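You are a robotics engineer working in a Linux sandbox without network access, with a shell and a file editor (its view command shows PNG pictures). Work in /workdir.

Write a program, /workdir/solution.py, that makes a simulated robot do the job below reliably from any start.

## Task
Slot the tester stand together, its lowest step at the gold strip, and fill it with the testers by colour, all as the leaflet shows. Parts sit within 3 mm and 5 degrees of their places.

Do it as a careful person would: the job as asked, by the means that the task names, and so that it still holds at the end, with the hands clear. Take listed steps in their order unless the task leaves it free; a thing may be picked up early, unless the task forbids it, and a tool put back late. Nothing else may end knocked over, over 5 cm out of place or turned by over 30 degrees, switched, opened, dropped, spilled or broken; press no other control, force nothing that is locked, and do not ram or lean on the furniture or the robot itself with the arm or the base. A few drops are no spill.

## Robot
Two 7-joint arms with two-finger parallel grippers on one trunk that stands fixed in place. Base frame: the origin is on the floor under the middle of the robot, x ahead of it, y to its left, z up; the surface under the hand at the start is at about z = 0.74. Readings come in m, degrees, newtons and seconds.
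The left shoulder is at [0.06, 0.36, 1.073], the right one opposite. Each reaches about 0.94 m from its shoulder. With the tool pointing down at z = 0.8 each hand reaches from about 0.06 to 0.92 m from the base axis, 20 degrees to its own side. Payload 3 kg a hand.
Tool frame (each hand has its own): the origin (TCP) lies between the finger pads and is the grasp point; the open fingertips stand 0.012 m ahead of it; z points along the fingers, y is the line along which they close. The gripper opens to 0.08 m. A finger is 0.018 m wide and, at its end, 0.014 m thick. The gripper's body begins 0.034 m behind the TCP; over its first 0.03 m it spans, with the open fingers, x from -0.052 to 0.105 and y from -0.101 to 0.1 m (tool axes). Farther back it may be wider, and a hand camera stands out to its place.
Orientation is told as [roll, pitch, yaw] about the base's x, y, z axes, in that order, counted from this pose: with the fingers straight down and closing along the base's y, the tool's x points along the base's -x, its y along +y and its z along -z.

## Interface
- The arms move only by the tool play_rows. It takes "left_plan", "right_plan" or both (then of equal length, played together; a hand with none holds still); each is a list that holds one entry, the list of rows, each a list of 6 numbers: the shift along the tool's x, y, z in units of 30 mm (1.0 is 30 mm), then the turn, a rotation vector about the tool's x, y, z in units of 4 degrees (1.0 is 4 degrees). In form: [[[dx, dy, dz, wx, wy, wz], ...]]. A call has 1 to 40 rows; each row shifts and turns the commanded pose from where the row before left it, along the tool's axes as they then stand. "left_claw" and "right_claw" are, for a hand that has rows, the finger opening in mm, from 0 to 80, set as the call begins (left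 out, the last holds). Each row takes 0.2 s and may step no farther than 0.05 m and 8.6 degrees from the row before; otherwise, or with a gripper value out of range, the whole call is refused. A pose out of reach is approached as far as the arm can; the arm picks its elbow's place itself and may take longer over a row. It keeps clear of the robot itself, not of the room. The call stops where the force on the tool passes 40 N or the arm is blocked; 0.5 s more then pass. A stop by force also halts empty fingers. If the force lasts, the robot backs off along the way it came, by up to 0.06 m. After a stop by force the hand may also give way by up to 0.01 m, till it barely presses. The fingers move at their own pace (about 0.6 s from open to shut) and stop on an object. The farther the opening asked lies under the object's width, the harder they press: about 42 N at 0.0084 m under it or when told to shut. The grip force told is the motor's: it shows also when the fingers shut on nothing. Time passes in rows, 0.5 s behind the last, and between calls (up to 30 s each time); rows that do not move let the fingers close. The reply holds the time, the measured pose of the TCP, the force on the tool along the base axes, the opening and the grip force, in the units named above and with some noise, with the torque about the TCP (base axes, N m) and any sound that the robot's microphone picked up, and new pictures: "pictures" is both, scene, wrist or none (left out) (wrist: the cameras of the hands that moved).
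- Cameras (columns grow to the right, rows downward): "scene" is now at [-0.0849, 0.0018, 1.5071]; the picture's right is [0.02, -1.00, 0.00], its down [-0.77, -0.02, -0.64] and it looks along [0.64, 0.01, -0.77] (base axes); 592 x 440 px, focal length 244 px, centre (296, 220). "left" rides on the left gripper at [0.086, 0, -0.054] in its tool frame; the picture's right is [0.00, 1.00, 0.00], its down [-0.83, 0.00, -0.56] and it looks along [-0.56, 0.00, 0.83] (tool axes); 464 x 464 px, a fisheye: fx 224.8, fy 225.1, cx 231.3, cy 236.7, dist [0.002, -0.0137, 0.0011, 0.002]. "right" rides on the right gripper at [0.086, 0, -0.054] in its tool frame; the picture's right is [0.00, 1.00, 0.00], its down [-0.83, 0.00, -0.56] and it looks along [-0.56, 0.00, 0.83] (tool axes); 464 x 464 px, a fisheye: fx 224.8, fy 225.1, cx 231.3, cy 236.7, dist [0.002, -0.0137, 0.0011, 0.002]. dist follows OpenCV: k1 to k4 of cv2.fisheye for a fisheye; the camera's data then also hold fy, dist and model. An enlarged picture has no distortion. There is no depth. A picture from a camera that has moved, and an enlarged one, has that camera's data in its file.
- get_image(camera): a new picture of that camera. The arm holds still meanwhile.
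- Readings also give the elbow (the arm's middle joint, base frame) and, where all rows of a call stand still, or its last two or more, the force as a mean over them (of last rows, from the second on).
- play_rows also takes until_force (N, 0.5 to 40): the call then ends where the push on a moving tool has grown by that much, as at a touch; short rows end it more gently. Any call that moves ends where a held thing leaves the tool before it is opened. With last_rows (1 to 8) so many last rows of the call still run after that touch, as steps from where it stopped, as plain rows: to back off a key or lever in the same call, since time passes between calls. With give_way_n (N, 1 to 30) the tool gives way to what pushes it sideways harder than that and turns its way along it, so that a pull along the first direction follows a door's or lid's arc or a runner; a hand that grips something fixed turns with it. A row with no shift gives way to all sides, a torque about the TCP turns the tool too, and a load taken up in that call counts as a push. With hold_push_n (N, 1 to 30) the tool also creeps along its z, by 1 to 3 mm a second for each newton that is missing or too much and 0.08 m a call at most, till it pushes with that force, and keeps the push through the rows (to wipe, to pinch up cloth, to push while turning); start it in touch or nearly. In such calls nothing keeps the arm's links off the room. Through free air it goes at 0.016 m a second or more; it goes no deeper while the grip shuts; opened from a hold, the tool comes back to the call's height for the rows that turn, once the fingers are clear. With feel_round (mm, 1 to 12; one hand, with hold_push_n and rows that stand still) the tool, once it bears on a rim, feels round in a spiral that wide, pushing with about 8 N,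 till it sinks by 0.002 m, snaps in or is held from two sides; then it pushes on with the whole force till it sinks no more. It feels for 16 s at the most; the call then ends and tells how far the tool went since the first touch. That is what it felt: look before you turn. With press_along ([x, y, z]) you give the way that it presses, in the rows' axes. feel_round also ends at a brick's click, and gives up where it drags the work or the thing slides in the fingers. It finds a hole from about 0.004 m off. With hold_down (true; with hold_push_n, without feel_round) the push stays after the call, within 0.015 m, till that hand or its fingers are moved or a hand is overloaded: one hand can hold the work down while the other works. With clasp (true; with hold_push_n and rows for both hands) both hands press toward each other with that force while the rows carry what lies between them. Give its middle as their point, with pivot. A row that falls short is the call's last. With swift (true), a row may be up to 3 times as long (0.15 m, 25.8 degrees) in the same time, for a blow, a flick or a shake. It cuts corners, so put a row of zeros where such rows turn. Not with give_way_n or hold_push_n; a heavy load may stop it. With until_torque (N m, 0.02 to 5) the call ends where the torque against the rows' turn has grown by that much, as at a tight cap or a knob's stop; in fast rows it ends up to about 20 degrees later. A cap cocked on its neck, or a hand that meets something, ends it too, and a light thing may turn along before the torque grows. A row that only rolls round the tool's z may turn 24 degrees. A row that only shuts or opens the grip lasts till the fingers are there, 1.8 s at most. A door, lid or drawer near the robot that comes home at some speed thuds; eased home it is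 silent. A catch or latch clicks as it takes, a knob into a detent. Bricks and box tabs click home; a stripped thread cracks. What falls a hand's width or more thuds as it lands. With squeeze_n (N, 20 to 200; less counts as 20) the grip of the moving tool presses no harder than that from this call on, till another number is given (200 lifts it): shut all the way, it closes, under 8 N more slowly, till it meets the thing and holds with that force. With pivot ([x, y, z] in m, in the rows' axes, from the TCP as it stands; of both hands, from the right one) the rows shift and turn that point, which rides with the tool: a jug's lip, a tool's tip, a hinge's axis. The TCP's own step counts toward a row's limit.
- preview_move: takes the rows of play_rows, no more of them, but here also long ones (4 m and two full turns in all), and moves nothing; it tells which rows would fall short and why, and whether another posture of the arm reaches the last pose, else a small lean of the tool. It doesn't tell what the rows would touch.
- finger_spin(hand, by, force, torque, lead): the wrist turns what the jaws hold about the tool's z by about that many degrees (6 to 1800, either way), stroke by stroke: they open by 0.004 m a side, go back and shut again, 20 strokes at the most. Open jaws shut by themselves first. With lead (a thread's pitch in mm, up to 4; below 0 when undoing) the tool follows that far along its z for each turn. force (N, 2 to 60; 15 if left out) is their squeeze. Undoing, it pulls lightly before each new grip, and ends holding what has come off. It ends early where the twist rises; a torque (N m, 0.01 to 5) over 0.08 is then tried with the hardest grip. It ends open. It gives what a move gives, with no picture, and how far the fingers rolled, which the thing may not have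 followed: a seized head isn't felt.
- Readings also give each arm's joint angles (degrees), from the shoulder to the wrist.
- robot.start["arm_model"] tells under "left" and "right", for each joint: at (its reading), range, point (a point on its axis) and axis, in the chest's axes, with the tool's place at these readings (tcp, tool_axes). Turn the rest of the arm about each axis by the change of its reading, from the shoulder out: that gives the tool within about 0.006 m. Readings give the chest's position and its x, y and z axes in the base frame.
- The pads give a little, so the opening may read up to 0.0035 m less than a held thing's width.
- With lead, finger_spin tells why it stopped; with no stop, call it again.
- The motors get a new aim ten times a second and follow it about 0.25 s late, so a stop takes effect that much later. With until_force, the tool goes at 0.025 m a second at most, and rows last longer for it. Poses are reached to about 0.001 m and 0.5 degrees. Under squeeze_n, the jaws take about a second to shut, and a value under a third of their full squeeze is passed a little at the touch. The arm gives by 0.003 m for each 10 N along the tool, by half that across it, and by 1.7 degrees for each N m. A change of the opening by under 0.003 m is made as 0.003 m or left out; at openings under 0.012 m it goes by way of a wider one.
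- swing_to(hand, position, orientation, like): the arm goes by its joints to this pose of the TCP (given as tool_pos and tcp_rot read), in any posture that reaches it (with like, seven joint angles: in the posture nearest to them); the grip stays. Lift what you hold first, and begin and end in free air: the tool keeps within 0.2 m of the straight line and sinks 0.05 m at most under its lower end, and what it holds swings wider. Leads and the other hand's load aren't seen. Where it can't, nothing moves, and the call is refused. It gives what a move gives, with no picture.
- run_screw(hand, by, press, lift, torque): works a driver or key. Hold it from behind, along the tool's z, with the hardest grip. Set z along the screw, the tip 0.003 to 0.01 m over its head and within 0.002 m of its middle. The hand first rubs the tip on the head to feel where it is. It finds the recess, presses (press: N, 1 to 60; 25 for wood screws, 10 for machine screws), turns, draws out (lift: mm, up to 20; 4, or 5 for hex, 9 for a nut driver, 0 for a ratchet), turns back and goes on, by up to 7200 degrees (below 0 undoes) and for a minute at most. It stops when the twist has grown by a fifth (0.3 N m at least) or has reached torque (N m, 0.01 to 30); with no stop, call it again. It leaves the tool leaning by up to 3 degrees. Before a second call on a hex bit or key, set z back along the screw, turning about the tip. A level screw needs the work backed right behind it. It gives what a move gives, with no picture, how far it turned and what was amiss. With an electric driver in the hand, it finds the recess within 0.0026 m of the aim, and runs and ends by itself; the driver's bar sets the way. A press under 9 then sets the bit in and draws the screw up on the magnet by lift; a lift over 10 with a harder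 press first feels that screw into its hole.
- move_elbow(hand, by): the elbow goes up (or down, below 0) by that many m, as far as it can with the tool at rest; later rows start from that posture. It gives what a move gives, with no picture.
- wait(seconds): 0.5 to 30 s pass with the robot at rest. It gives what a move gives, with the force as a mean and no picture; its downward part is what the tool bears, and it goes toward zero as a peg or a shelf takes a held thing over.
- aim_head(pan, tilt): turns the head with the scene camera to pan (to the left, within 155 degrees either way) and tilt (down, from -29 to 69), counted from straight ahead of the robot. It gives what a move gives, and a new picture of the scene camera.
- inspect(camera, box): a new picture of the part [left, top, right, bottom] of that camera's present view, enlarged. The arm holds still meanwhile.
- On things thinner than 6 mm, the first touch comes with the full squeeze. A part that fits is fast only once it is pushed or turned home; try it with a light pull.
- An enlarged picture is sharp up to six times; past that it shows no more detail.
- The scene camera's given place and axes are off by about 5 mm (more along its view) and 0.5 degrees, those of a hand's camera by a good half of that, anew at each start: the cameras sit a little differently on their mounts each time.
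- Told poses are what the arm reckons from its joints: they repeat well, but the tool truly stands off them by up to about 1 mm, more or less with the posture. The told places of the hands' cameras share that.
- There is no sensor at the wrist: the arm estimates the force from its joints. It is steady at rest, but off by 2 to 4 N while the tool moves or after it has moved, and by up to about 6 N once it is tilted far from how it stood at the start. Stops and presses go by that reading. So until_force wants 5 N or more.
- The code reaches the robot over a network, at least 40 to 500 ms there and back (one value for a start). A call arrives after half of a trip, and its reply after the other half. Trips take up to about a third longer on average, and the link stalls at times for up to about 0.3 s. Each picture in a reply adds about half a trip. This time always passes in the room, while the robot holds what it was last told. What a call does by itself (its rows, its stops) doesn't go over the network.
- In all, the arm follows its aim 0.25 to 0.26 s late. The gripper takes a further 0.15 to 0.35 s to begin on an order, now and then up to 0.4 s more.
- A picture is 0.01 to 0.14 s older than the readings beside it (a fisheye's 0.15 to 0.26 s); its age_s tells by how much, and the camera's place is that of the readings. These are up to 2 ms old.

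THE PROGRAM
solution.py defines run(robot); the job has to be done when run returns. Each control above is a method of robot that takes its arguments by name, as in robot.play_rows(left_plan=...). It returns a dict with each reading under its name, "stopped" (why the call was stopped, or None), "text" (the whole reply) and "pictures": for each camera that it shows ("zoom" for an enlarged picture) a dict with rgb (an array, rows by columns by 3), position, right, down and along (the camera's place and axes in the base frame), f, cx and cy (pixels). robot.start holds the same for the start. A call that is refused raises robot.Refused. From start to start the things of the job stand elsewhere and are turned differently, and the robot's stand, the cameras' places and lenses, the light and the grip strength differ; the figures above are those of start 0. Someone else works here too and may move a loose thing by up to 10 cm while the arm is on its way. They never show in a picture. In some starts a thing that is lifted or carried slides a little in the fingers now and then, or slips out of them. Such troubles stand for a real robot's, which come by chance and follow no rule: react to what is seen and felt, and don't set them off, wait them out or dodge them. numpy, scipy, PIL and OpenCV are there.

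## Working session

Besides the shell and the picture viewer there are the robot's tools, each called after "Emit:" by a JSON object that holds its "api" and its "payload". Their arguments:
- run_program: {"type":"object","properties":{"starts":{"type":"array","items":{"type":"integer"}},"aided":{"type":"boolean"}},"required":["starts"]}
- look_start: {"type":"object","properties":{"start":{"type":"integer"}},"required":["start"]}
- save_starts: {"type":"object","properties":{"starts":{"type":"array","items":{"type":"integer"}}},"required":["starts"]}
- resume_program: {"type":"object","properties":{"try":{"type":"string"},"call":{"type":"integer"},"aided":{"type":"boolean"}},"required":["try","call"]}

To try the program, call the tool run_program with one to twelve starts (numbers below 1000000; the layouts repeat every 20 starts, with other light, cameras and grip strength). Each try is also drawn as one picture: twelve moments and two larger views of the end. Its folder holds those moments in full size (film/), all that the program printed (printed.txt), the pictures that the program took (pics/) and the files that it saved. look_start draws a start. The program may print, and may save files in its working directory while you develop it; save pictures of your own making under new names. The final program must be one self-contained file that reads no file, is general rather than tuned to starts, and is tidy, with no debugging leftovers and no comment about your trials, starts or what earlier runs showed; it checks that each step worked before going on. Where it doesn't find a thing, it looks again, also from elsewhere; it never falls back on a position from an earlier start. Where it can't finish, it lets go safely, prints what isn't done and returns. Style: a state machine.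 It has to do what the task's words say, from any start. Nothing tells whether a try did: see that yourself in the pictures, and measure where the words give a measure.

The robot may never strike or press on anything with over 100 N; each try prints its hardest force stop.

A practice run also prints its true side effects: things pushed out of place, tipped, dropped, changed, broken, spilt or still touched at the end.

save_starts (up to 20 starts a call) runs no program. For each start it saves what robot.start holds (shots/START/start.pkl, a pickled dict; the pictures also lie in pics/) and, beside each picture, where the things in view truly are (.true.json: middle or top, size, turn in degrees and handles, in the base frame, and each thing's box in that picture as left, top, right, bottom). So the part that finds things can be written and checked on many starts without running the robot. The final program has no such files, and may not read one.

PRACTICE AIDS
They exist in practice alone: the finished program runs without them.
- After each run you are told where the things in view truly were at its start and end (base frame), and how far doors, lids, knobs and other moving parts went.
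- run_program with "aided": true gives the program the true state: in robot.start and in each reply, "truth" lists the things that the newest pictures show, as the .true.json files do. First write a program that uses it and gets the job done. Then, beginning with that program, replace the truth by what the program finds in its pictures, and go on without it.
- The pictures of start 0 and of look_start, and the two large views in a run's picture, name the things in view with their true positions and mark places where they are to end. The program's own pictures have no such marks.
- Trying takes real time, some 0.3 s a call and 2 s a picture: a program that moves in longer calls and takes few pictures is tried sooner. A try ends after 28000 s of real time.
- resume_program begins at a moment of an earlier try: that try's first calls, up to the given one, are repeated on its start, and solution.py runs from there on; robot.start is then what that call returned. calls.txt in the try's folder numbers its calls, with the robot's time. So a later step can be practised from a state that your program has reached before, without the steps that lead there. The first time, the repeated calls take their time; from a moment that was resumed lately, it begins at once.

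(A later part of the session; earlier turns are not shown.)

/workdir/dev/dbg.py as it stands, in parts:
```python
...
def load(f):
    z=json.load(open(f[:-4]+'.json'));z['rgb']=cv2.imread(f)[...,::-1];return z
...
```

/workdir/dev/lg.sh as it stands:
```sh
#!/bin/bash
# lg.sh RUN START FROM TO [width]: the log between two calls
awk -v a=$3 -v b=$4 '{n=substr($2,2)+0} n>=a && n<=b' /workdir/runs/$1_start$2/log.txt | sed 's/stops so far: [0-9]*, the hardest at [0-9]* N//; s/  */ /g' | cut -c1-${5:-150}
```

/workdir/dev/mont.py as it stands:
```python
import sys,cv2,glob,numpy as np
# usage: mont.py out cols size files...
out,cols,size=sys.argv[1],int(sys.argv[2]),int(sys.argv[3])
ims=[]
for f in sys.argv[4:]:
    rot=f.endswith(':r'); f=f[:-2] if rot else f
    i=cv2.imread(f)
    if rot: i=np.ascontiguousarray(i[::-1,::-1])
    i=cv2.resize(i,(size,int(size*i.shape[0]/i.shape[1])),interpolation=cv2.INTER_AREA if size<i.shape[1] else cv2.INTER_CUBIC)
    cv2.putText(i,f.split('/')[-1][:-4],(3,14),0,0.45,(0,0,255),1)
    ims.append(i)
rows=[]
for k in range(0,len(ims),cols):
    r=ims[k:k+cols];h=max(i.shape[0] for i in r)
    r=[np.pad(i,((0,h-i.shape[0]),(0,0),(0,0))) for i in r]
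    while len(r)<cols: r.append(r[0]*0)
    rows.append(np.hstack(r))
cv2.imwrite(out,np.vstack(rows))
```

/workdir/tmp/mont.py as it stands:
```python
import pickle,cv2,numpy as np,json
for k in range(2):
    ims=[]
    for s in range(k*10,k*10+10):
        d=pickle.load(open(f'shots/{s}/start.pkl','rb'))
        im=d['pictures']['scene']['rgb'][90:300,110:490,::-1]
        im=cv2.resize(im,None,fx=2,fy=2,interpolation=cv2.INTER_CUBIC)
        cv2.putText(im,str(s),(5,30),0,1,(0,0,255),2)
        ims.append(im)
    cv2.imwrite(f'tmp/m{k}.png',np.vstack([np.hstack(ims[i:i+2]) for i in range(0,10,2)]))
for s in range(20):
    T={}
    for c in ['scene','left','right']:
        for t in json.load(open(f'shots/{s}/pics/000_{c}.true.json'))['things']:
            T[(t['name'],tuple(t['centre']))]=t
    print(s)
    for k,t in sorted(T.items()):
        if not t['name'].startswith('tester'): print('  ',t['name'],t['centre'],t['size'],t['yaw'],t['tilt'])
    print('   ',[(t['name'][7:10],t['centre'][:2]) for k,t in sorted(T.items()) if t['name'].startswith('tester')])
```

View /workdir/tmp/m.png

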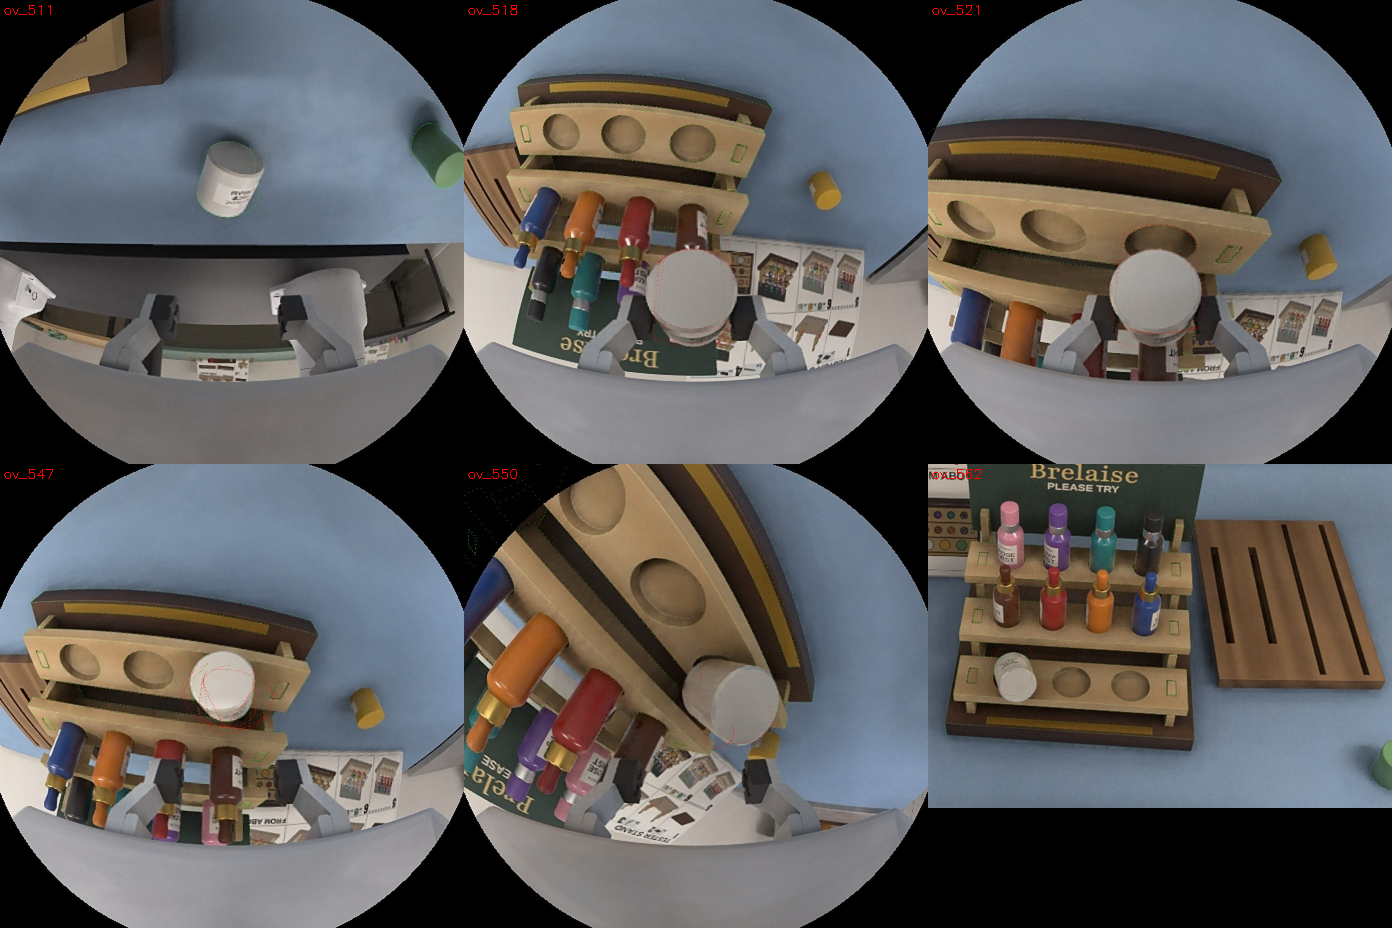

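```bash
cd /workdir; grep -h "pot" runs/054_start*/log.txt | grep -E "find .* True|STATE take" | cut -c1-120 | head -70; cat dev/log.py | head -120; cat dev/topple.py
```

```text
 44.4 #20    find pot shelf True [559.  300.8 740.    3. ]  
 44.4 #20    find white pot True [ 378.2 -224.6  740.     0. ]  
 44.4 #20    find yellow pot True [341.5 101.  740.    0. ]  
 44.4 #20    find green pot True [ 342.9 -375.8  740.     0. ]  
227.5 #130 STATE take pot shelf left turn 180 grip [1] seating True
898.8 #482 STATE take white pot right turn 180 grip [0] seating True
926.3 #498 STATE take yellow pot right turn 90 grip [0] seating True
955.2 #515 STATE take green pot right turn 165 grip [1] seating True
 45.3 #19    find pot shelf True [596.9 345.3 740.   -1.5]  
 45.3 #19    find white pot True [ 348.2 -345.8  740.     0. ]  
 45.3 #19    find yellow pot True [384.9 333.1 740.    0. ]  
 45.3 #19    find green pot True [ 541.5 -357.   740.     0. ]  
212.4 #110 STATE take pot shelf left turn 180 grip [0] seating True
667.9 #343 STATE take yellow pot left turn 195 grip [0] seating False
986.5 #483 STATE take white pot right turn 165 grip [0] seating True
1027.6 #502 STATE take yellow pot left turn 15 grip [0] seating True
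1066.9 #523    find yellow pot True [605.  432.  760.2 -99.9] LYING 
1066.9 #523 STATE take yellow pot left turn 0 grip [9] seating False
1088.8 #525    find yellow pot True [595.8 392.8 760.2  69.6] LYING near
1110.3 #536 STATE take yellow pot left turn 0 grip [6] seating False
1133.8 #539    find yellow pot True [ 609.2  390.6  760.2 -134.3] LYING near
1133.8 #539 STATE take yellow pot left turn 0 grip [6] seating False
1157.3 #541    find yellow pot True [ 608.7  388.3  760.2 -134.6] LYING near
1177.6 #552 STATE take yellow pot left turn 345 grip [0] seating True
1208.0 #568 STATE take green pot right turn 75 grip [0] seating True
 46.5 #20    find pot shelf True [610.7 237.  740.   10.3]  
 46.5 #20    find white pot True [461.  -41.7 740.    0. ]  
 46.5 #20    find yellow pot True [484.1  48.3 740.    0. ]  
 46.5 #20    find green pot True [ 410.3 -291.9  740.     0. ]  
207.5 #118 STATE take pot shelf right turn 0 grip [0] seating True
848.4 #452 STATE take white pot left turn 0 grip [0] seating True
876.3 #469 STATE take yellow pot left turn 0 grip [0] seating True
900.6 #483    find yellow pot True [494.6  50.7 740.    0. ]  
900.6 #483 STATE take yellow pot right turn 15 grip [0] seating True
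932.9 #500 STATE take green pot right turn 180 grip [0] seating True
 43.6 #20    find pot shelf True [469.3 265.3 740.    3.1]  
 43.6 #20    find white pot True [ 326.3 -225.5  740.     0. ]  
 43.6 #20    find yellow pot True [265.1 221.  740.    0. ]  
 43.6 #20    find green pot True [ 352.5 -376.8  740.     0. ]  
191.0 #117 STATE take pot shelf right turn 0 grip [0] seating True
578.7 #330 STATE take yellow pot left turn 150 grip [0] seating False
872.5 #490 STATE take white pot left turn 180 grip [0] seating True
907.1 #509    find white pot True [ 304.8 -199.9  740.    -0. ]  
907.1 #509 STATE take white pot right turn 180 grip [0] seating True
996.8 #548 STATE take white pot right turn 45 grip [0] seating True
1026.0 #562 STATE take white pot left turn 60 grip [3] seating False
1052.5 #574 STATE take yellow pot left turn 75 grip [0] seating True
1109.0 #590 STATE take green pot right turn 150 grip [0] seating True
 50.0 #20    find pot shelf True [589.5 321.2 740.   -1.5]  
 50.0 #20    find white pot True [ 431.3 -409.9  740.     0. ]  
 50.0 #20    find yellow pot True [340.2 242.7 740.    0. ]  
 50.0 #20    find green pot True [ 371.7 -210.9  740.     0. ]  
208.2 #107 STATE take pot shelf left turn 180 grip [1] seating True
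817.4 #407 STATE take white pot right turn 150 grip [0] seating True
859.3 #426 STATE take yellow pot right turn 15 grip [0] seating True
888.0 #442 STATE take green pot right turn 210 grip [0] seating True
 48.2 #19    find pot shelf True [574.5 357.5 740.   -1.3]  
 48.2 #19    find white pot True [ 366.1 -245.   740.     0. ]  
 48.2 #19    find yellow pot True [412.1  79.9 740.    0. ]  
 48.2 #19    find green pot True [ 402.8 -160.1  740.     0. ]  
237.4 #111 STATE take pot shelf left turn 180 grip [1] seating True
1097.1 #507 STATE take green pot right turn 180 grip [0] seating False
1177.1 #539 STATE take white pot right turn 180 grip [0] seating True
1213.2 #556 STATE take yellow pot left turn 15 grip [0] seating True
1258.0 #574 STATE take green pot right turn 345 grip [0] seating False
1292.3 #589 STATE take green pot left turn 90 grip [0] seating True


# ===================== DEV LOGGING (not part of the final program) =====================
import time as _time, pickle as _pickle, traceback as _tb
_log=open('log.txt','w'); _J=[None]; _n=[0]; _fits=[]; _calls=[0]
np.set_printoptions(precision=1,suppress=True,linewidth=200)
def L(*a):
    t=_J[0].link.reply['time_s'] if _J[0] else 0
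    print('%5.1f #%d'%(t,_calls[0]),*a,file=_log,flush=True)
def _six(p): return np.r_[p[:3,3],yaw_of(p)]
_NAMES={id(v):k for k,v in list(globals().items()) if isinstance(v,Shape)}
_fit_pose=fit_pose
def fit_pose(shape,views,pose,prior,blockers=(),pivot=np.eye(4),jumps=2):
    f=_fit_pose(shape,views,pose,prior,blockers,pivot,jumps)
    if hasattr(views[0],'tag'):
      L('      fit',_NAMES.get(id(shape),'group%d'%len(shape.solids)),'pr',prior[0],'d',change_of(inverse(pose@pivot)@f.pose@pivot),'q %.2f'%f.quality,f.count,'%.1f'%f.shown)
      for v in views:
        if not hasattr(v,'ov'): v.ov=cv2.resize((v.rgb[...,::-1]*255).astype(np.uint8),None,fx=2,fy=2,interpolation=cv2.INTER_CUBIC)
        P,_=shape.edges(apply(inverse(f.pose),v.eye)); P=apply(f.pose,P); ok=np.ones(len(P),bool)
        for s in list(blockers)+v.hand: ok&=~s.hides(v.eye,P+unit(v.eye-P),-0.2)
        for u in (v.pixels(P[ok])+0.5)*2-0.5:
            if 0<=u[0]<v.ov.shape[1]-1 and 0<=u[1]<v.ov.shape[0]-1: v.ov[int(u[1]+.5),int(u[0]+.5)]=(0,255,0) if f.quality>0.5 else (0,0,255)
        _dirty[v.tag]=v
    return f
_dirty={}
def _flush():
    for k,v in _dirty.items(): cv2.imwrite('ov_%03d.jpg'%k,v.ov,[1,88])
    _dirty.clear()
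_look=Arm.look
def look(self,*a,**k):
    v=_look(self,*a,**k); v.tag=_calls[0]; L('   LOOK',self.side,v.tag); _snap(v); return v
Arm.look=look
def _snap(v):
    J=_J[0]; W=J.world
    st={'things':[(t.name,None if t.local is None else t.pose,getattr(t.parent,'name',getattr(t.parent,'side',None))) for t in W.things],
        'corr':{a.side:a.camera_correction for a in J.arms},'scene':J.scene_correction,'tools':{a.side:(a.pose,a.gap,a.joints) for a in J.arms},
        'truth':J.link.reply.get('truth')}
    _pickle.dump(st,open('st_%03d.pkl'%_calls[0],'wb'))
_call=Link.call
def call(self,control,**a):
    _flush(); _calls[0]+=1
    try: r=_call(self,control,**a)
    except Exception as e: L('   REFUSED',control,e); raise
    side=a.get('hand') or ('left' if 'left_plan' in a else 'right')
    if control not in('aim_head','wait'):
        opt={k:v for k,v in a.items() if k in('until_force','hold_push_n','feel_round','left_claw','right_claw')}
        extra=[l for l in r['text'].split('\n') if not l.startswith(('time_s','left_','right_','chest','head pan','stopped in')) and l.strip() and 'joints allow' not in l]
        L('   ',control[:5],side[0],len(a.get(side+'_plan',[[]])[0]),opt or '',np.array(r[side+'_tool_pos'])*1000,np.array(r[side+'_tcp_rot']),'F',np.array(r[side+'_contact_force']),'gap %.1f'%(r[side+'_finger_gap']*1000),('STOP '+r['stopped'].split('; the commanded')[0].split('): ')[-1][:90]) if r['stopped'] else '',' | '.join(extra)[:200])
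    return r
Link.call=call
_close=Link.close_up
def close_up(self,camera,*a):
    _calls[0]+=1; v=_close(self,camera,*a)
    if len(a)>2: v.tag=_calls[0]; L('   SIDE',camera,v.tag,'f %.0f'%v.focal[0])
    return v
Link.close_up=close_up
_find=World.find
def find(self,thing,views,near=None,**k):
    r=_find(self,thing,views,near,**k)
    if thing.looks is not None: L('   find',thing.name,r,_six(thing.pose) if r else '','LYING' if r and thing.is_lying else '','near' if near is not None else '')
    return r
World.find=find
_fb=World.find_dropped
def find_dropped(self,b,*a):
    r=_fb(self,b,*a); L('   DROPPED',b.name,r,change_of(b.pose) if r else ''); return r
World.find_dropped=find_dropped
_slide=Job.slide_in
def slide_in(self,plan,goal):
    home=goal@inverse(plan.thing.local); _miss[0]=-1
    r=_slide(self,plan,goal); L('   SLIDE',plan.thing.name,plan.arm.side[0],r<=HOME_WITHIN,'end-home',plan.arm.pose[:3,3]-home[:3,3],'miss %.1f'%_miss[0],'fails',plan.thing.failures); return r
_miss=[0]; _tmiss=Thing.height_over
def miss(self,a,b): _miss[0]=_tmiss(self,a,b); return _miss[0]
Thing.height_over=miss
_seated=World.measure_seated
def measure_seated(self,thing,views,seat):
    r=_seated(self,thing,views,seat); L('   SEATED',thing.name,'q %.2f'%r.quality,'h %.1f'%_tmiss(thing,r.pose,seat)); return r
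World.measure_seated=measure_seated
_hold=World.measure_hold
def measure_hold(self,thing,view,*a):
    g=thing.grasped; r=_hold(self,thing,view,*a)
    if thing.local is not None and thing.grasped is not g: L('   SLID',thing.name,change_of(thing.grasped@inverse(g)))
    if not r: L('   HOLD False',thing.name)
    return r
World.measure_hold=measure_hold
Job.slide_in=slide_in
def _pname(p): return getattr(p,'name',getattr(p,'side',None))
def _save(J):
    st={'things':{t.name:(t.local,_pname(t.parent),t.failures) for t in J.world.things},'corr':[a.camera_correction for a in J.arms],
        'aim':[a.aim for a in J.arms],'scene':J.scene_correction,'table':J.world.table,'workplace':J.workplace,'calls':_calls[0],
        'lost':{t.name:(t.lost_at,next((i for i,g in enumerate(t.grips) if g is t.grip),None)) for t in J.world.things},
        'start':{k:J.link.robot.start[k] for k in('arm_model','chest position','chest axes')}}
    _pickle.dump(st,open('job_%03d.pkl'%_calls[0],'wb'))
def _restore(robot,st):
    robot.start.update(st['start']); robot.start['pictures']=robot.aim_head(pan=0,tilt=50)['pictures']; st['table']=st['table'].reshape(-1,2); J=Job(robot); P={_pname(x):x for x in J.world.things+J.arms}; P[None]=None
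    for n,(l,p,f) in st['things'].items(): P[n].local,P[n].parent,P[n].grasped,P[n].grip=l,P[p],l,(P[n].grips or [None])[0]
    for n,(l,g) in st.get('lost',{}).items(): P[n].lost_at,P[n].grip=l,None if g is None else P[n].grips[g]
    for a,c,m in zip(J.arms,st['corr'],st['aim']): a.camera_correction,a.aim=c,m
    J.scene_correction,J.world.table,J.workplace=st['scene'],st['table'],st['workplace']; _calls[0]=st['calls']
    J.survey=J.choose; J.surveyed=True
    return J
def _wrap(name):
    f=getattr(Job,name)
    def g(self,*a,**k):
        p=self.plan; t=_time.process_time()
        L('STATE',name,*((p.thing.name,p.arm.side,'turn',p.turn,'grip',[i for i,x in enumerate(p.thing.grips) if x is p.grip],'seating',p.seating) if p and name in('take','put') else [getattr(x,'name','') for x in a[:1]]))
        if name=='choose': _save(self)
        r=f(self,*a,**k); _flush()
        if name=='survey': L('workplace',None if self.workplace is None else _six(self.workplace))
        return r
    setattr(Job,name,g)
_fc=fit_camera
def fit_camera(*a):
    c,f=_fc(*a); L('   camera',change_of(c),_six(f.pose),'q %.2f'%f.quality); return c,f
for _s in ('recover','set_aside','look_for','report','survey','choose','take','put','check','hand_over','finish','failed','search','draw_plinth','review','relocate','lost','lay_down','shove'):
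    if hasattr(Job,_s): _wrap(_s)
def run(robot):
    _J[0]=_restore(robot,_pickle.loads(RESUME)) if 'RESUME' in globals() else Job(robot)
    if 'dev_setup' in globals(): dev_setup(_J[0])
    try: _J[0].run()
    except BaseException: L(_tb.format_exc()); raise

# DEV: topple about half of the testers at their first lift; let some droppers slide down to the bulb
def dev_setup(J):
    seed=int(abs(J.left.pose[0,3]*100+J.right.pose[1,3]*1000+J.head_eye[0]*1e4))
    rng=np.random.default_rng(seed); W=J.world
    take=J.take; grasp=J.grasp; done=[]; slid=[]
    def sliding(plan):
        ok=grasp(plan); t=plan.thing
        if ok and t.shape is DROPPER and not plan.grip.lying and t not in slid and not slid:
            slid.append(t); L('SLIDDEV',t.name); print('SLID',t.name); arm=plan.arm
            arm.set_fingers(24); arm.glide(raised(arm.aim,17)); arm.set_fingers(0); arm.glide(raised(arm.aim,0.1)); t.local=t.grasped
            glide=arm.glide
            def once(*p,**k):
                del arm.glide; return glide(raised(arm.aim,8),**k)
            arm.glide=once
        return ok
    J.grasp=sliding
    def dropping():
        nxt=take(); p=J.plan; t=p.thing
        if t.is_round and t.parent is p.arm and p.seating and t not in done:
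            done.append(t); arm=p.arm
            if rng.random()<0.45:
                solids=W.solids([t])
                for k in range(30):
                    a=rng.uniform(0,2*np.pi); ang=55 if t.shape is POT else 32
                    pose=shift(*(t.pose[:2,3]+rng.normal(size=2)*12),740+t.shape.radius*0.85+2)@turn(ang*np.cos(a),ang*np.sin(a))@turn(z=yaw_of(t.pose))
                    tool=pose@inverse(t.local); fall=pose[:3,3]+unit(pose[:3,2]*(1,1,0))*95
                    if J.planner.rate(arm,[tool],50,solids)[0]>0 and W.on_table([fall],15):
                        L('TOPPLE',t.name); print('TOPPLE',t.name)
                        arm.glide(raised(arm.aim,40),raised(tool,50),tool,step=20)
                        arm.set_fingers(p.grip.width+14); arm.glide(arm.aim@shift(z=-45),raised(arm.aim@shift(z=-45),60)); arm.set_fingers(0)
                        raise Stopped('dev')
        return nxt
    J.take=dropping
MOST_STEPS=200
```

```bash
cd /workdir; python3 - <<'E'
import cv2,glob,numpy as np
fs=['runs/054_start11/ov_525.jpg','runs/054_start11/ov_539.jpg','runs/054_start11/ov_541.jpg','runs/054_start17/ov_511.jpg','runs/054_start17/ov_562.jpg']
print(sorted(glob.glob('runs/054_start11/ov_5[2-9]*')))
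E
python3 dev/mont.py tmp/m.png 3 600 runs/054_start11/ov_525.jpg runs/054_start11/ov_539.jpg runs/054_start11/ov_541.jpg $(ls runs/054_start11/ov_59*.jpg | head -3); dev/lg.sh 054 11 502 560 140 | grep -v "fit "
```

```text
['runs/054_start11/ov_525.jpg', 'runs/054_start11/ov_532.jpg', 'runs/054_start11/ov_539.jpg', 'runs/054_start11/ov_541.jpg', 'runs/054_start11/ov_548.jpg', 'runs/054_start11/ov_554.jpg', 'runs/054_start11/ov_561.jpg', 'runs/054_start11/ov_564.jpg', 'runs/054_start11/ov_568.jpg', 'runs/054_start11/ov_572.jpg', 'runs/054_start11/ov_579.jpg', 'runs/054_start11/ov_582.jpg', 'runs/054_start11/ov_586.jpg', 'runs/054_start11/ov_591.jpg', 'runs/054_start11/ov_593.jpg', 'runs/054_start11/ov_595.jpg']
1027.6 #502 play_ r 5 [505.9 139.5 873.6] [ -0.1 -19.9 -1. ] F [-1.2 0.4 -0.1] gap 47.3 
1027.6 #502 LOOK right 502
1027.6 #502 SEATED white pot q 1.00 h 0.2
1027.6 #502 STATE choose
1027.6 #502 STATE take yellow pot left turn 15 grip [0] seating True
1030.1 #503 play_ r 3 [505.7 139. 974.1] [ -0.1 -19.8 -0.9] F [ 0.5 0.1 -0.5] gap 47.3 
1033.3 #504 swing r 0 [ 590.7 -360.2 1058.2] [ 1.7 2.3 29.7] F [ 0.6 0.7 -1.2] gap 47.3 
1036.5 #505 swing r 0 [ 360. -600.1 1130.1] [ 0.1 -27.8 71.7] F [ 0.7 0.6 -0.8] gap 47.3 
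1038.6 #506 swing l 0 [595.8 426.4 860. ] [ 0. -19.9 -75. ] F [-2.5 -1.7 -1.9] gap 26.6 
1040.3 #507 play_ l 3 {'left_claw': 52.5} [595.9 426.2 860.2] [ 0. -20. -75.] F [-2.4 -1.8 -1.9] gap 52.6 
1040.3 #507 LOOK left 507
1042.1 #508 play_ l 4 [595.5 425.8 807.2] [ 0. -20. -75.] F [-1.8 -1.4 -0.9] gap 52.6 
1044.2 #509 play_ l 1 {'until_force': 10} [594.6 425.9 771.4] [ 0. -20. -75.] F [-1.5 -0.7 0.2] gap 52.6 
1046.1 #510 play_ l 1 {'left_claw': 0.0} [594.6 426. 771.4] [ 0. -20. -75.] F [-1.4 -1. 0.3] gap 39.2 
1047.4 #511 play_ l 3 [594.4 425.2 795.4] [ 0. -20. -75.] F [-1.2 0.3 -1.1] gap 39.2 
1047.4 #511 TOPPLE yellow pot
1050.8 #512 play_ l 13 [590.4 422.4 777.9] [ 28.5 27.5 -72.7] F [-2.6 -0.7 0.3] gap 39.2 
1052.1 #513 play_ l 1 {'left_claw': 53.5} [590.3 422.9 778. ] [ 28.4 27.6 -72.7] F [-2.7 -0.3 0.6] gap 53.2 
1053.4 #514 play_ l 3 [576.3 398.6 872.9] [ 28.3 27.4 -72.9] F [ 0. -1.1 -0.2] gap 53.2 
1055.1 #515 play_ l 1 {'left_claw': 0.0} [575.8 398.5 872.7] [ 28.4 27.6 -72.7] F [-0.6 -1. 0.2] gap 0.0 
1055.1 #515 STATE recover
1056.8 #516 STATE failed yellow pot
1056.8 #516 STATE choose
1056.8 #516 STATE search
1058.5 #517 play_ l 4 [ 576.4 398.4 1011. ] [ 28.4 27.5 -72.7] F [-1.6 -0.9 1.1] gap 0.0 
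1059.4 #518 play_ r 1 [ 360.1 -599.7 1130. ] [ 0.1 -27.8 71.7] F [ 1.5 1. -0.5] gap 47.3 
1059.4 #518 STATE look_for 
1062.6 #519 swing l 0 [453.8 531.2 909.8] [-15.6 -3.5 -66.9] F [-1.8 -1.2 0. ] gap 0.0 
1065.7 #520 swing l 0 [ 360. 600.2 1129.9] [ -0.1 -28.1 -71.8] F [-1.9 -0.8 -1.3] gap 0.0 
1066.9 #523 find yellow pot True [605. 432. 760.2 -99.9] LYING 
1066.9 #523 STATE choose
1066.9 #523 STATE set_aside yellow pot
1066.9 #523 STATE take yellow pot left turn 0 grip [9] seating False
1086.9 #524 swing l 0 [601.2 413.3 859.9] [ 7.2 0. -99.9] F [-2.3 -1.7 1. ] gap 0.0 
1088.8 #525 play_ l 3 {'left_claw': 50.9} [601. 413.3 860. ] [ 7.3 0. -99.8] F [-2.2 -1.5 0.8] gap 50.7 
1088.8 #525 LOOK left 525
1088.8 #525 find yellow pot True [595.8 392.8 760.2 69.6] LYING near
1095.4 #526 play_ l 25 [603.1 410.2 800.6] [ 7.5 -0.1 69.7] F [-1.4 0.6 -0.1] gap 50.7 
1097.5 #527 play_ l 1 {'until_force': 10} [602.9 410.7 765. ] [ 7.5 -0.1 69.7] F [-2.6 -0.5 0.5] gap 50.7 
1099.4 #528 play_ l 1 {'left_claw': 0.0} [602.9 410.7 765. ] [ 7.5 0. 69.7] F [-2.5 -0.4 0.4] gap 39.2 
1100.7 #529 play_ l 3 [602.9 410.7 789.5] [ 7.5 -0.1 69.7] F [-0.1 -2.2 -2. ] gap 39.2 
1100.7 #529 STATE lay_down
1101.8 #530 play_ l 1 [602.9 410.5 824.8] [ 7.5 -0.1 69.7] F [-0.3 -2.1 -2.4] gap 39.2 
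1103.6 #531 swing l 0 [594.8 374.5 813.5] [ 7.3 0.2 45. ] F [-2.8 -0.2 -1.5] gap 39.2 
1104.7 #532 play_ l 2 [594.6 374.3 813.2] [ 7.4 0.2 45.1] F [-2.9 -0.2 -1.5] gap 39.2 
1104.7 #532 LOOK left 532
1106.2 #533 play_ l 3 [594.4 373.2 778.9] [ 7.3 0.1 45.6] F [-2.9 -2.6 -0.3] gap 39.2 
1107.9 #534 play_ l 1 {'until_force': 9} [594.6 373.2 765. ] [ 7.4 0.1 45.5] F [-1.7 -1.8 1.3] gap 39.2 STOP the force on the tool changed b
1109.0 #535 play_ l 1 {'left_claw': 45.9} [594.6 373.2 765. ] [ 7.4 0.1 45.6] F [-1.7 -2.1 1.1] gap 46.2 
1110.3 #536 play_ l 3 [594.8 373.7 819.8] [ 7.4 0.1 45.5] F [-2.9 -2. 0.3] gap 46.2 
1110.3 #536 STATE choose
1110.3 #536 STATE set_aside yellow pot
1110.3 #536 STATE take yellow pot left turn 0 grip [6] seating False
1129.7 #537 play_ l 1 [593.9 373.5 850.8] [ 7.4 0.1 45.6] F [-2.6 -1.2 -0.8] gap 46.2 
1132.0 #538 swing l 0 [604.8 385. 860.5] [ 0.2 54. 45. ] F [-3.1 0.1 -0.2] gap 46.2 
1133.8 #539 play_ l 3 {'left_claw': 52.5} [604.7 385. 860.3] [ 0.3 54. 45.1] F [-3.2 -0.3 -0.2] gap 52.4 
1133.8 #539 LOOK left 539
1133.8 #539 find yellow pot True [ 609.2 390.6 760.2 -134.3] LYING near
1133.8 #539 STATE failed yellow pot
1133.8 #539 STATE choose
1133.8 #539 STATE set_aside yellow pot
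1133.8 #539 STATE take yellow pot left turn 0 grip [6] seating False
1156.0 #540 swing l 0 [585.4 366.4 860.4] [ -0.1 54.2 -134.2] F [-0.9 0. -0.7] gap 52.4 
1157.3 #541 play_ l 3 {'left_claw': 52.5} [585.6 366.6 860.4] [ 0. 54.1 -134. ] F [-1. 0. -0.5] gap 52.4 
1157.3 #541 LOOK left 541
1157.3 #541 find yellow pot True [ 608.7 388.3 760.2 -134.6] LYING near
1159.7 #542 play_ l 4 [584.9 364.2 799.4] [ 0.1 54.2 -134.5] F [-1.4 -1.4 0.7] gap 52.4 
1161.8 #543 play_ l 1 {'until_force': 10} [584.2 364.6 762.9] [ 0. 54.1 -134.5] F [-1.1 -0.2 0.3] gap 52.4 
1163.6 #544 play_ l 1 {'left_claw': 0.0} [585. 364.5 762.9] [ 0. 54.1 -134.6] F [-1.6 -0.1 0.9] gap 39.2 
1164.9 #545 play_ l 3 [584.8 364.4 788.1] [ 0. 54.1 -134.5] F [-0.7 -1.1 0.1] gap 39.2 
1164.9 #545 STATE lay_down
1166.2 #546 play_ l 2 [584.6 364.2 849.1] [ -0.1 54. -134.6] F [-1.3 -0.2 -1.8] gap 39.2 
1170.6 #547 swing l 0 [619.9 452.9 850.1] [ 0.2 -35.7 -90. ] F [-2.2 -1.6 -1.6] gap 39.2 
1171.7 #548 play_ l 2 [620. 453. 850.1] [ 0.2 -35.6 -90. ] F [-2.5 -1.4 -1.5] gap 39.2 
1171.7 #548 LOOK left 548
1173.4 #549 play_ l 3 [619.1 453.5 788.5] [ -0.3 -36.1 -89.7] F [-1.5 -1.2 -0.4] gap 39.2 
1175.0 #550 play_ l 1 {'until_force': 9} [619.5 453. 774.4] [ -0.5 -36.1 -89.6] F [-0.7 -1.3 -0.6] gap 39.2 STOP the force on the tool chang
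1176.3 #551 play_ l 1 {'left_claw': 45.5} [619.5 453. 774.4] [ -0.5 -36.1 -89.6] F [-0.9 -1.3 -0.2] gap 45.1 
1177.6 #552 play_ l 3 [619.3 452.4 829.4] [ -0.5 -36.1 -89.6] F [-1.3 -0.9 -0.7] gap 45.1 
1177.6 #552 STATE choose
1177.6 #552 STATE take yellow pot left turn 345 grip [0] seating True
1179.5 #553 swing l 0 [620.4 450.5 859.9] [ -0.1 -20.1 -104.9] F [-2.3 -1.7 -0.9] gap 45.1 
1181.0 #554 play_ l 3 {'left_claw': 52.5} [620.4 450.4 860. ] [ -0.1 -20.1 -104.9] F [-2.1 -1.9 -0.8] gap 52.1 
1181.0 #554 LOOK left 554
1182.7 #555 play_ l 4 [619.9 451.5 807.8] [ -0.1 -20.2 -104.9] F [-1. 0.1 0.3] gap 52.1 
1184.9 #556 play_ l 1 {'until_force': 10} [619.6 451.4 770.8] [ -0.1 -20.2 -104.9] F [-2.5 -0.9 -1.5] gap 52.1 
1186.5 #557 play_ l 1 {'left_claw': 0.0} [619.6 451.4 770.8] [ -0.1 -20.2 -104.9] F [-2.5 -0.9 -1.5] gap 39.2 
1187.8 #558 play_ l 3 [619.4 451.2 796.1] [ -0.1 -20.2 -104.9] F [-1.6 -1.5 -2.2] gap 39.2 
1187.8 #558 STATE put yellow pot left turn 345 grip [0] seating True
1189.9 #559 play_ l 5 [619.2 450.6 999.3] [ -0.2 -20.1 -104.8] F [-0.9 -0.5 -2.8] gap 39.2 
1195.6 #560 swing l 0 [ 503.1 75.5 1000.4] [ 0. -20.3 10.5] F [-2.8 -0.3 -1.2] gap 39.2 
```

View /workdir/tmp/m.png

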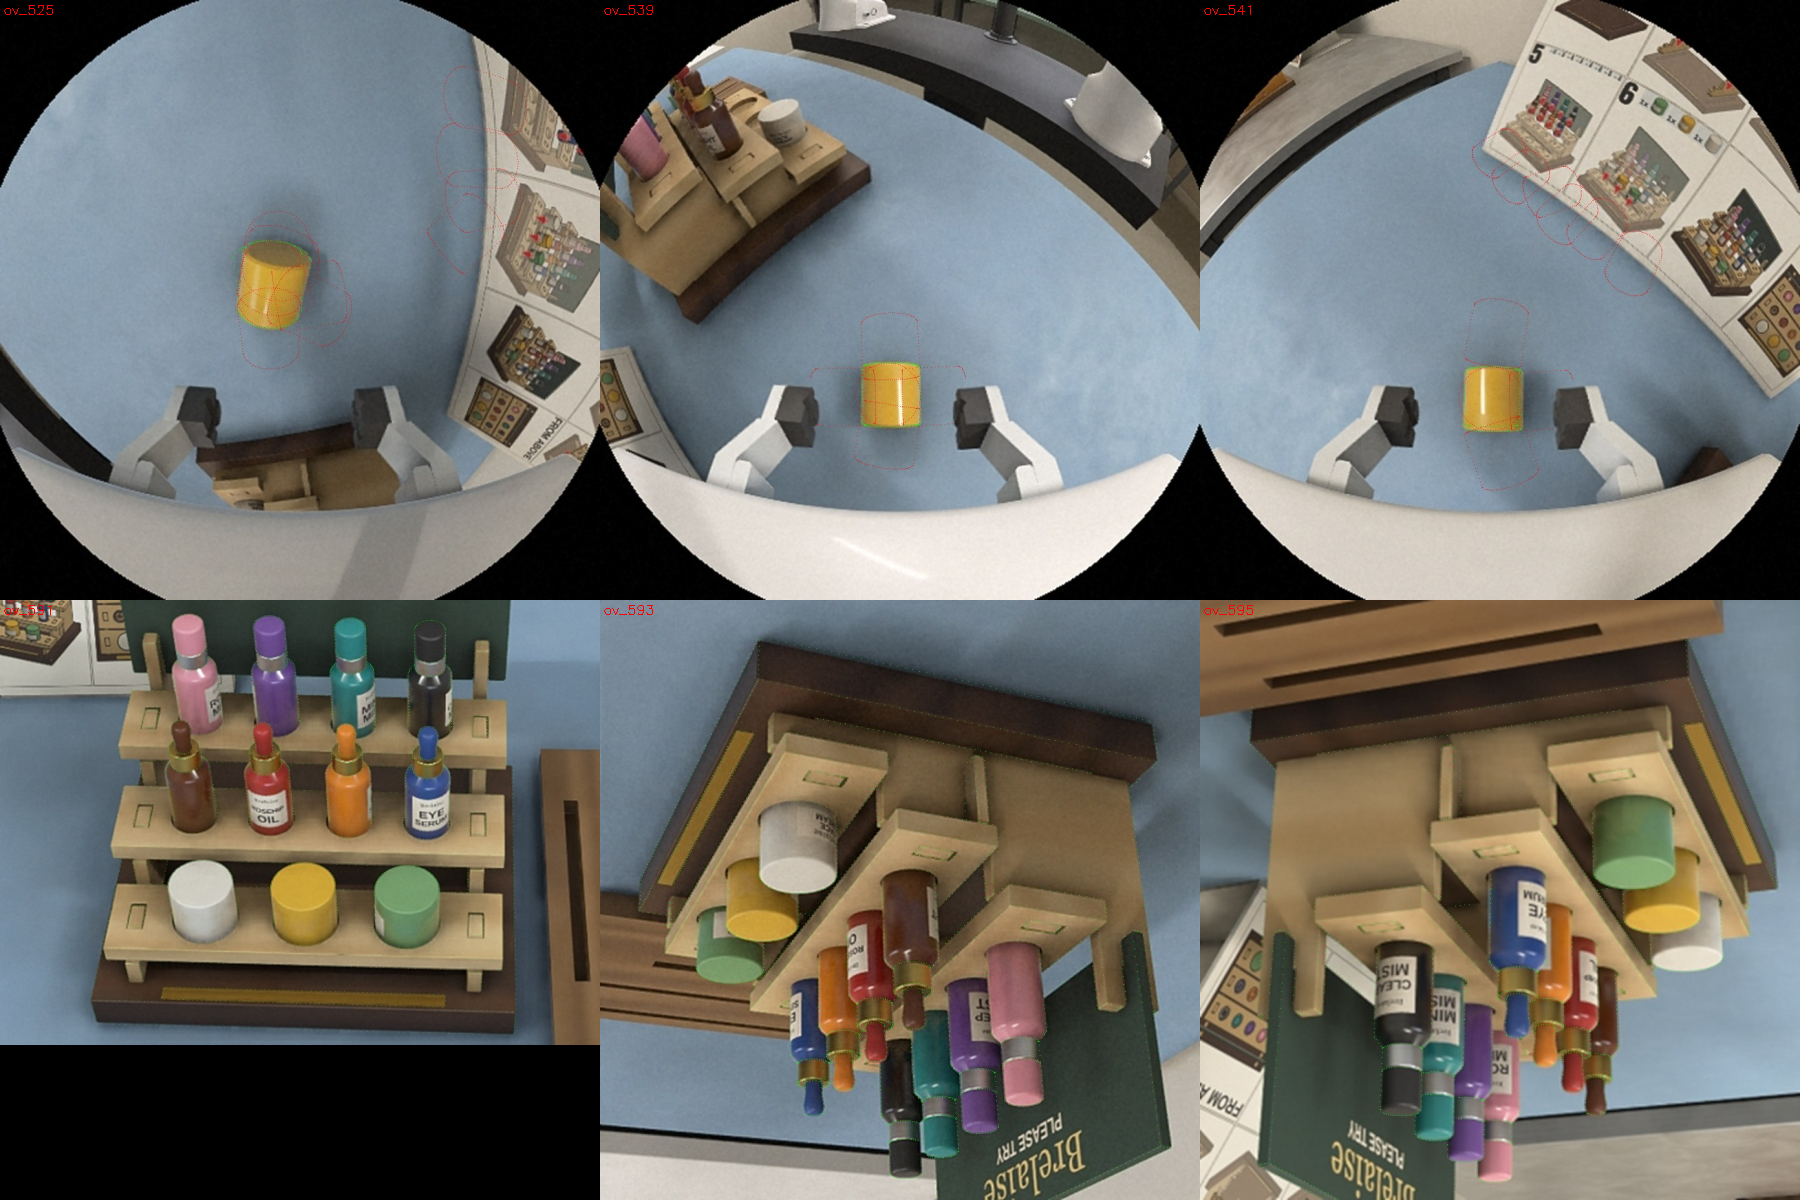

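```bash
cd /workdir; for f in runs/0[2-5]*_start*/log.txt; do if ! grep -q -E "TOPPLE|DEVDROP" $f; then grep -H -E "(find|DROPPED) (white|yellow|green) pot True" $f | awk '{n=substr($2,2)+0; if (n>60) print}' | cut -c1-130; fi; done | head -80; ls shots/0 shots/0/pics 2>/dev/null | head; python3 -c "
import json,glob
f=glob.glob('/workdir/shots/0/pics/*scene*.true.json')[0]; d=json.load(open(f)); 
for x in (d if isinstance(d,list) else d.get('things',d)): 
    if 'pot' in str(x): print(x)
"
```

```text
runs/021_start85/log.txt:666.5 #355    find yellow pot True [439.7 412.5 740.    0. ]  
runs/022_start112/log.txt:708.8 #408    find green pot True [ 681.7 -507.5  740.     0. ]  
runs/022_start113/log.txt:334.9 #184    find yellow pot True [494.8  91.4 740.    0. ]  near
runs/022_start114/log.txt:631.2 #369    find white pot True [455.3 -41.4 740.    0. ]  
runs/022_start114/log.txt:654.6 #381    find white pot True [453.3 -40.8 740.    0. ]  
runs/022_start118/log.txt:641.7 #362    find yellow pot True [437.5 192.9 740.    0. ]  
runs/022_start121/log.txt:656.5 #375    find yellow pot True [432.3 259.8 740.    0. ]  near
runs/022_start126/log.txt:639.0 #363    find green pot True [ 363.  -312.5  760.2 -179. ] LYING near
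runs/022_start126/log.txt:701.7 #398    find green pot True [ 343.3 -303.2  740.     0. ]  near
runs/024_start130/log.txt:447.9 #264    find yellow pot True [325.8 268.1 740.   -0. ]  near
runs/024_start133/log.txt:297.7 #166    find yellow pot True [496.1  91.1 740.    0. ]  near
runs/024_start137/log.txt:548.1 #294    find white pot True [ 279.1 -191.2  760.2  -78.8] LYING near
runs/024_start137/log.txt:620.8 #331    find white pot True [ 328.2 -224.3  740.     0. ]  near
runs/030_start145/log.txt:720.9 #372    find white pot True [ 432.6 -156.9  740.     0. ]  
runs/030_start145/log.txt:829.2 #423    find green pot True [ 435.5 -275.3  740.     0. ]  
runs/030_start145/log.txt:838.7 #426    find green pot True [ 452.1 -255.1  760.2 -104.6] LYING near
runs/030_start147/log.txt:673.0 #393    find white pot True [ 473.  -106.7  740.    -0. ]  near
runs/030_start147/log.txt:700.2 #408    find white pot True [ 473.8 -107.6  740.     0. ]  
runs/030_start155/log.txt:301.4 #151    find white pot True [ 679.6  308.1  760.2 -120.4] LYING near
runs/030_start166/log.txt:752.3 #388    find green pot True [ 343.3 -306.2  740.     0. ]  near
runs/033_start305/log.txt:658.3 #383    find yellow pot True [467.7 387.3 740.    0. ]  
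runs/033_start306/log.txt:664.5 #363    find green pot True [ 343.9 -308.   740.     0. ]  near
runs/042_start311/log.txt:782.3 #432    find green pot True [ 517.6 -366.7  740.     0. ]  
runs/045_start12/log.txt:183.0 #88    find green pot True [ 682.7 -507.2  740.     0. ]  near
runs/046_start320/log.txt:565.8 #284    find white pot True [ 378.6 -222.2  740.     0. ]  near
runs/046_start325/log.txt:755.5 #410    find yellow pot True [469.9 387.3 740.    0. ]  
runs/046_start329/log.txt:753.8 #434    find yellow pot True [526.4   0.9 740.    0. ]  
runs/046_start336/log.txt:1307.6 #581    find white pot True [ 526.8 -399.1  740.     0. ]  
runs/046_start336/log.txt:1376.2 #615    find yellow pot True [467.8 466.4 740.    0. ]  near
runs/047_start326/log.txt:625.3 #363    find green pot True [ 343.1 -308.3  740.     0. ]  near
runs/047_start330/log.txt:643.2 #338    find yellow pot True [325.6 268.5 740.   -0. ]  near
runs/050_start340/log.txt:697.2 #327    find green pot True [ 343.2 -373.9  740.     0. ]  near
runs/050_start344/log.txt:366.5 #208    find green pot True [ 346.7 -376.7  740.     0. ]  near
runs/050_start344/log.txt:511.8 #281    find yellow pot True [353.3 160.2 740.    0. ]  near
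runs/050_start351/log.txt:681.6 #379    find green pot True [ 441.7 -347.7  740.     0. ]  near
runs/050_start351/log.txt:699.6 #393    find green pot True [ 466.3 -344.4  740.     0. ]  
shots/0:
pics
start.pkl

shots/0/pics:
000_left.json
000_left.png
000_left.true.json
000_right.json
000_right.png
{'name': 'tester pot', 'centre': [0.379, -0.223, 0.76], 'size': [0.04, 0.04, 0.041], 'yaw': 20.0, 'tilt': 0, 'foot_top_z': [0.74, 0.781], 'box': [355, 247, 368, 262]}
{'name': 'tester pot', 'centre': [0.343, 0.102, 0.76], 'size': [0.04, 0.04, 0.041], 'yaw': 78.0, 'tilt': 0, 'foot_top_z': [0.74, 0.781], 'box': [264, 254, 276, 269]}
{'name': 'tester pot', 'centre': [0.343, -0.374, 0.76], 'size': [0.04, 0.04, 0.041], 'yaw': -153.0, 'tilt': 0, 'foot_top_z': [0.74, 0.781], 'box': [399, 256, 414, 271]}
{'name': 'pot shelf', 'centre': [0.561, 0.3, 0.746], 'size': [0.25, 0.054, 0.012], 'yaw': 3.0, 'tilt': 0, 'foot_top_z': [0.74, 0.752], 'box': [215, 194, 237, 243]}
```

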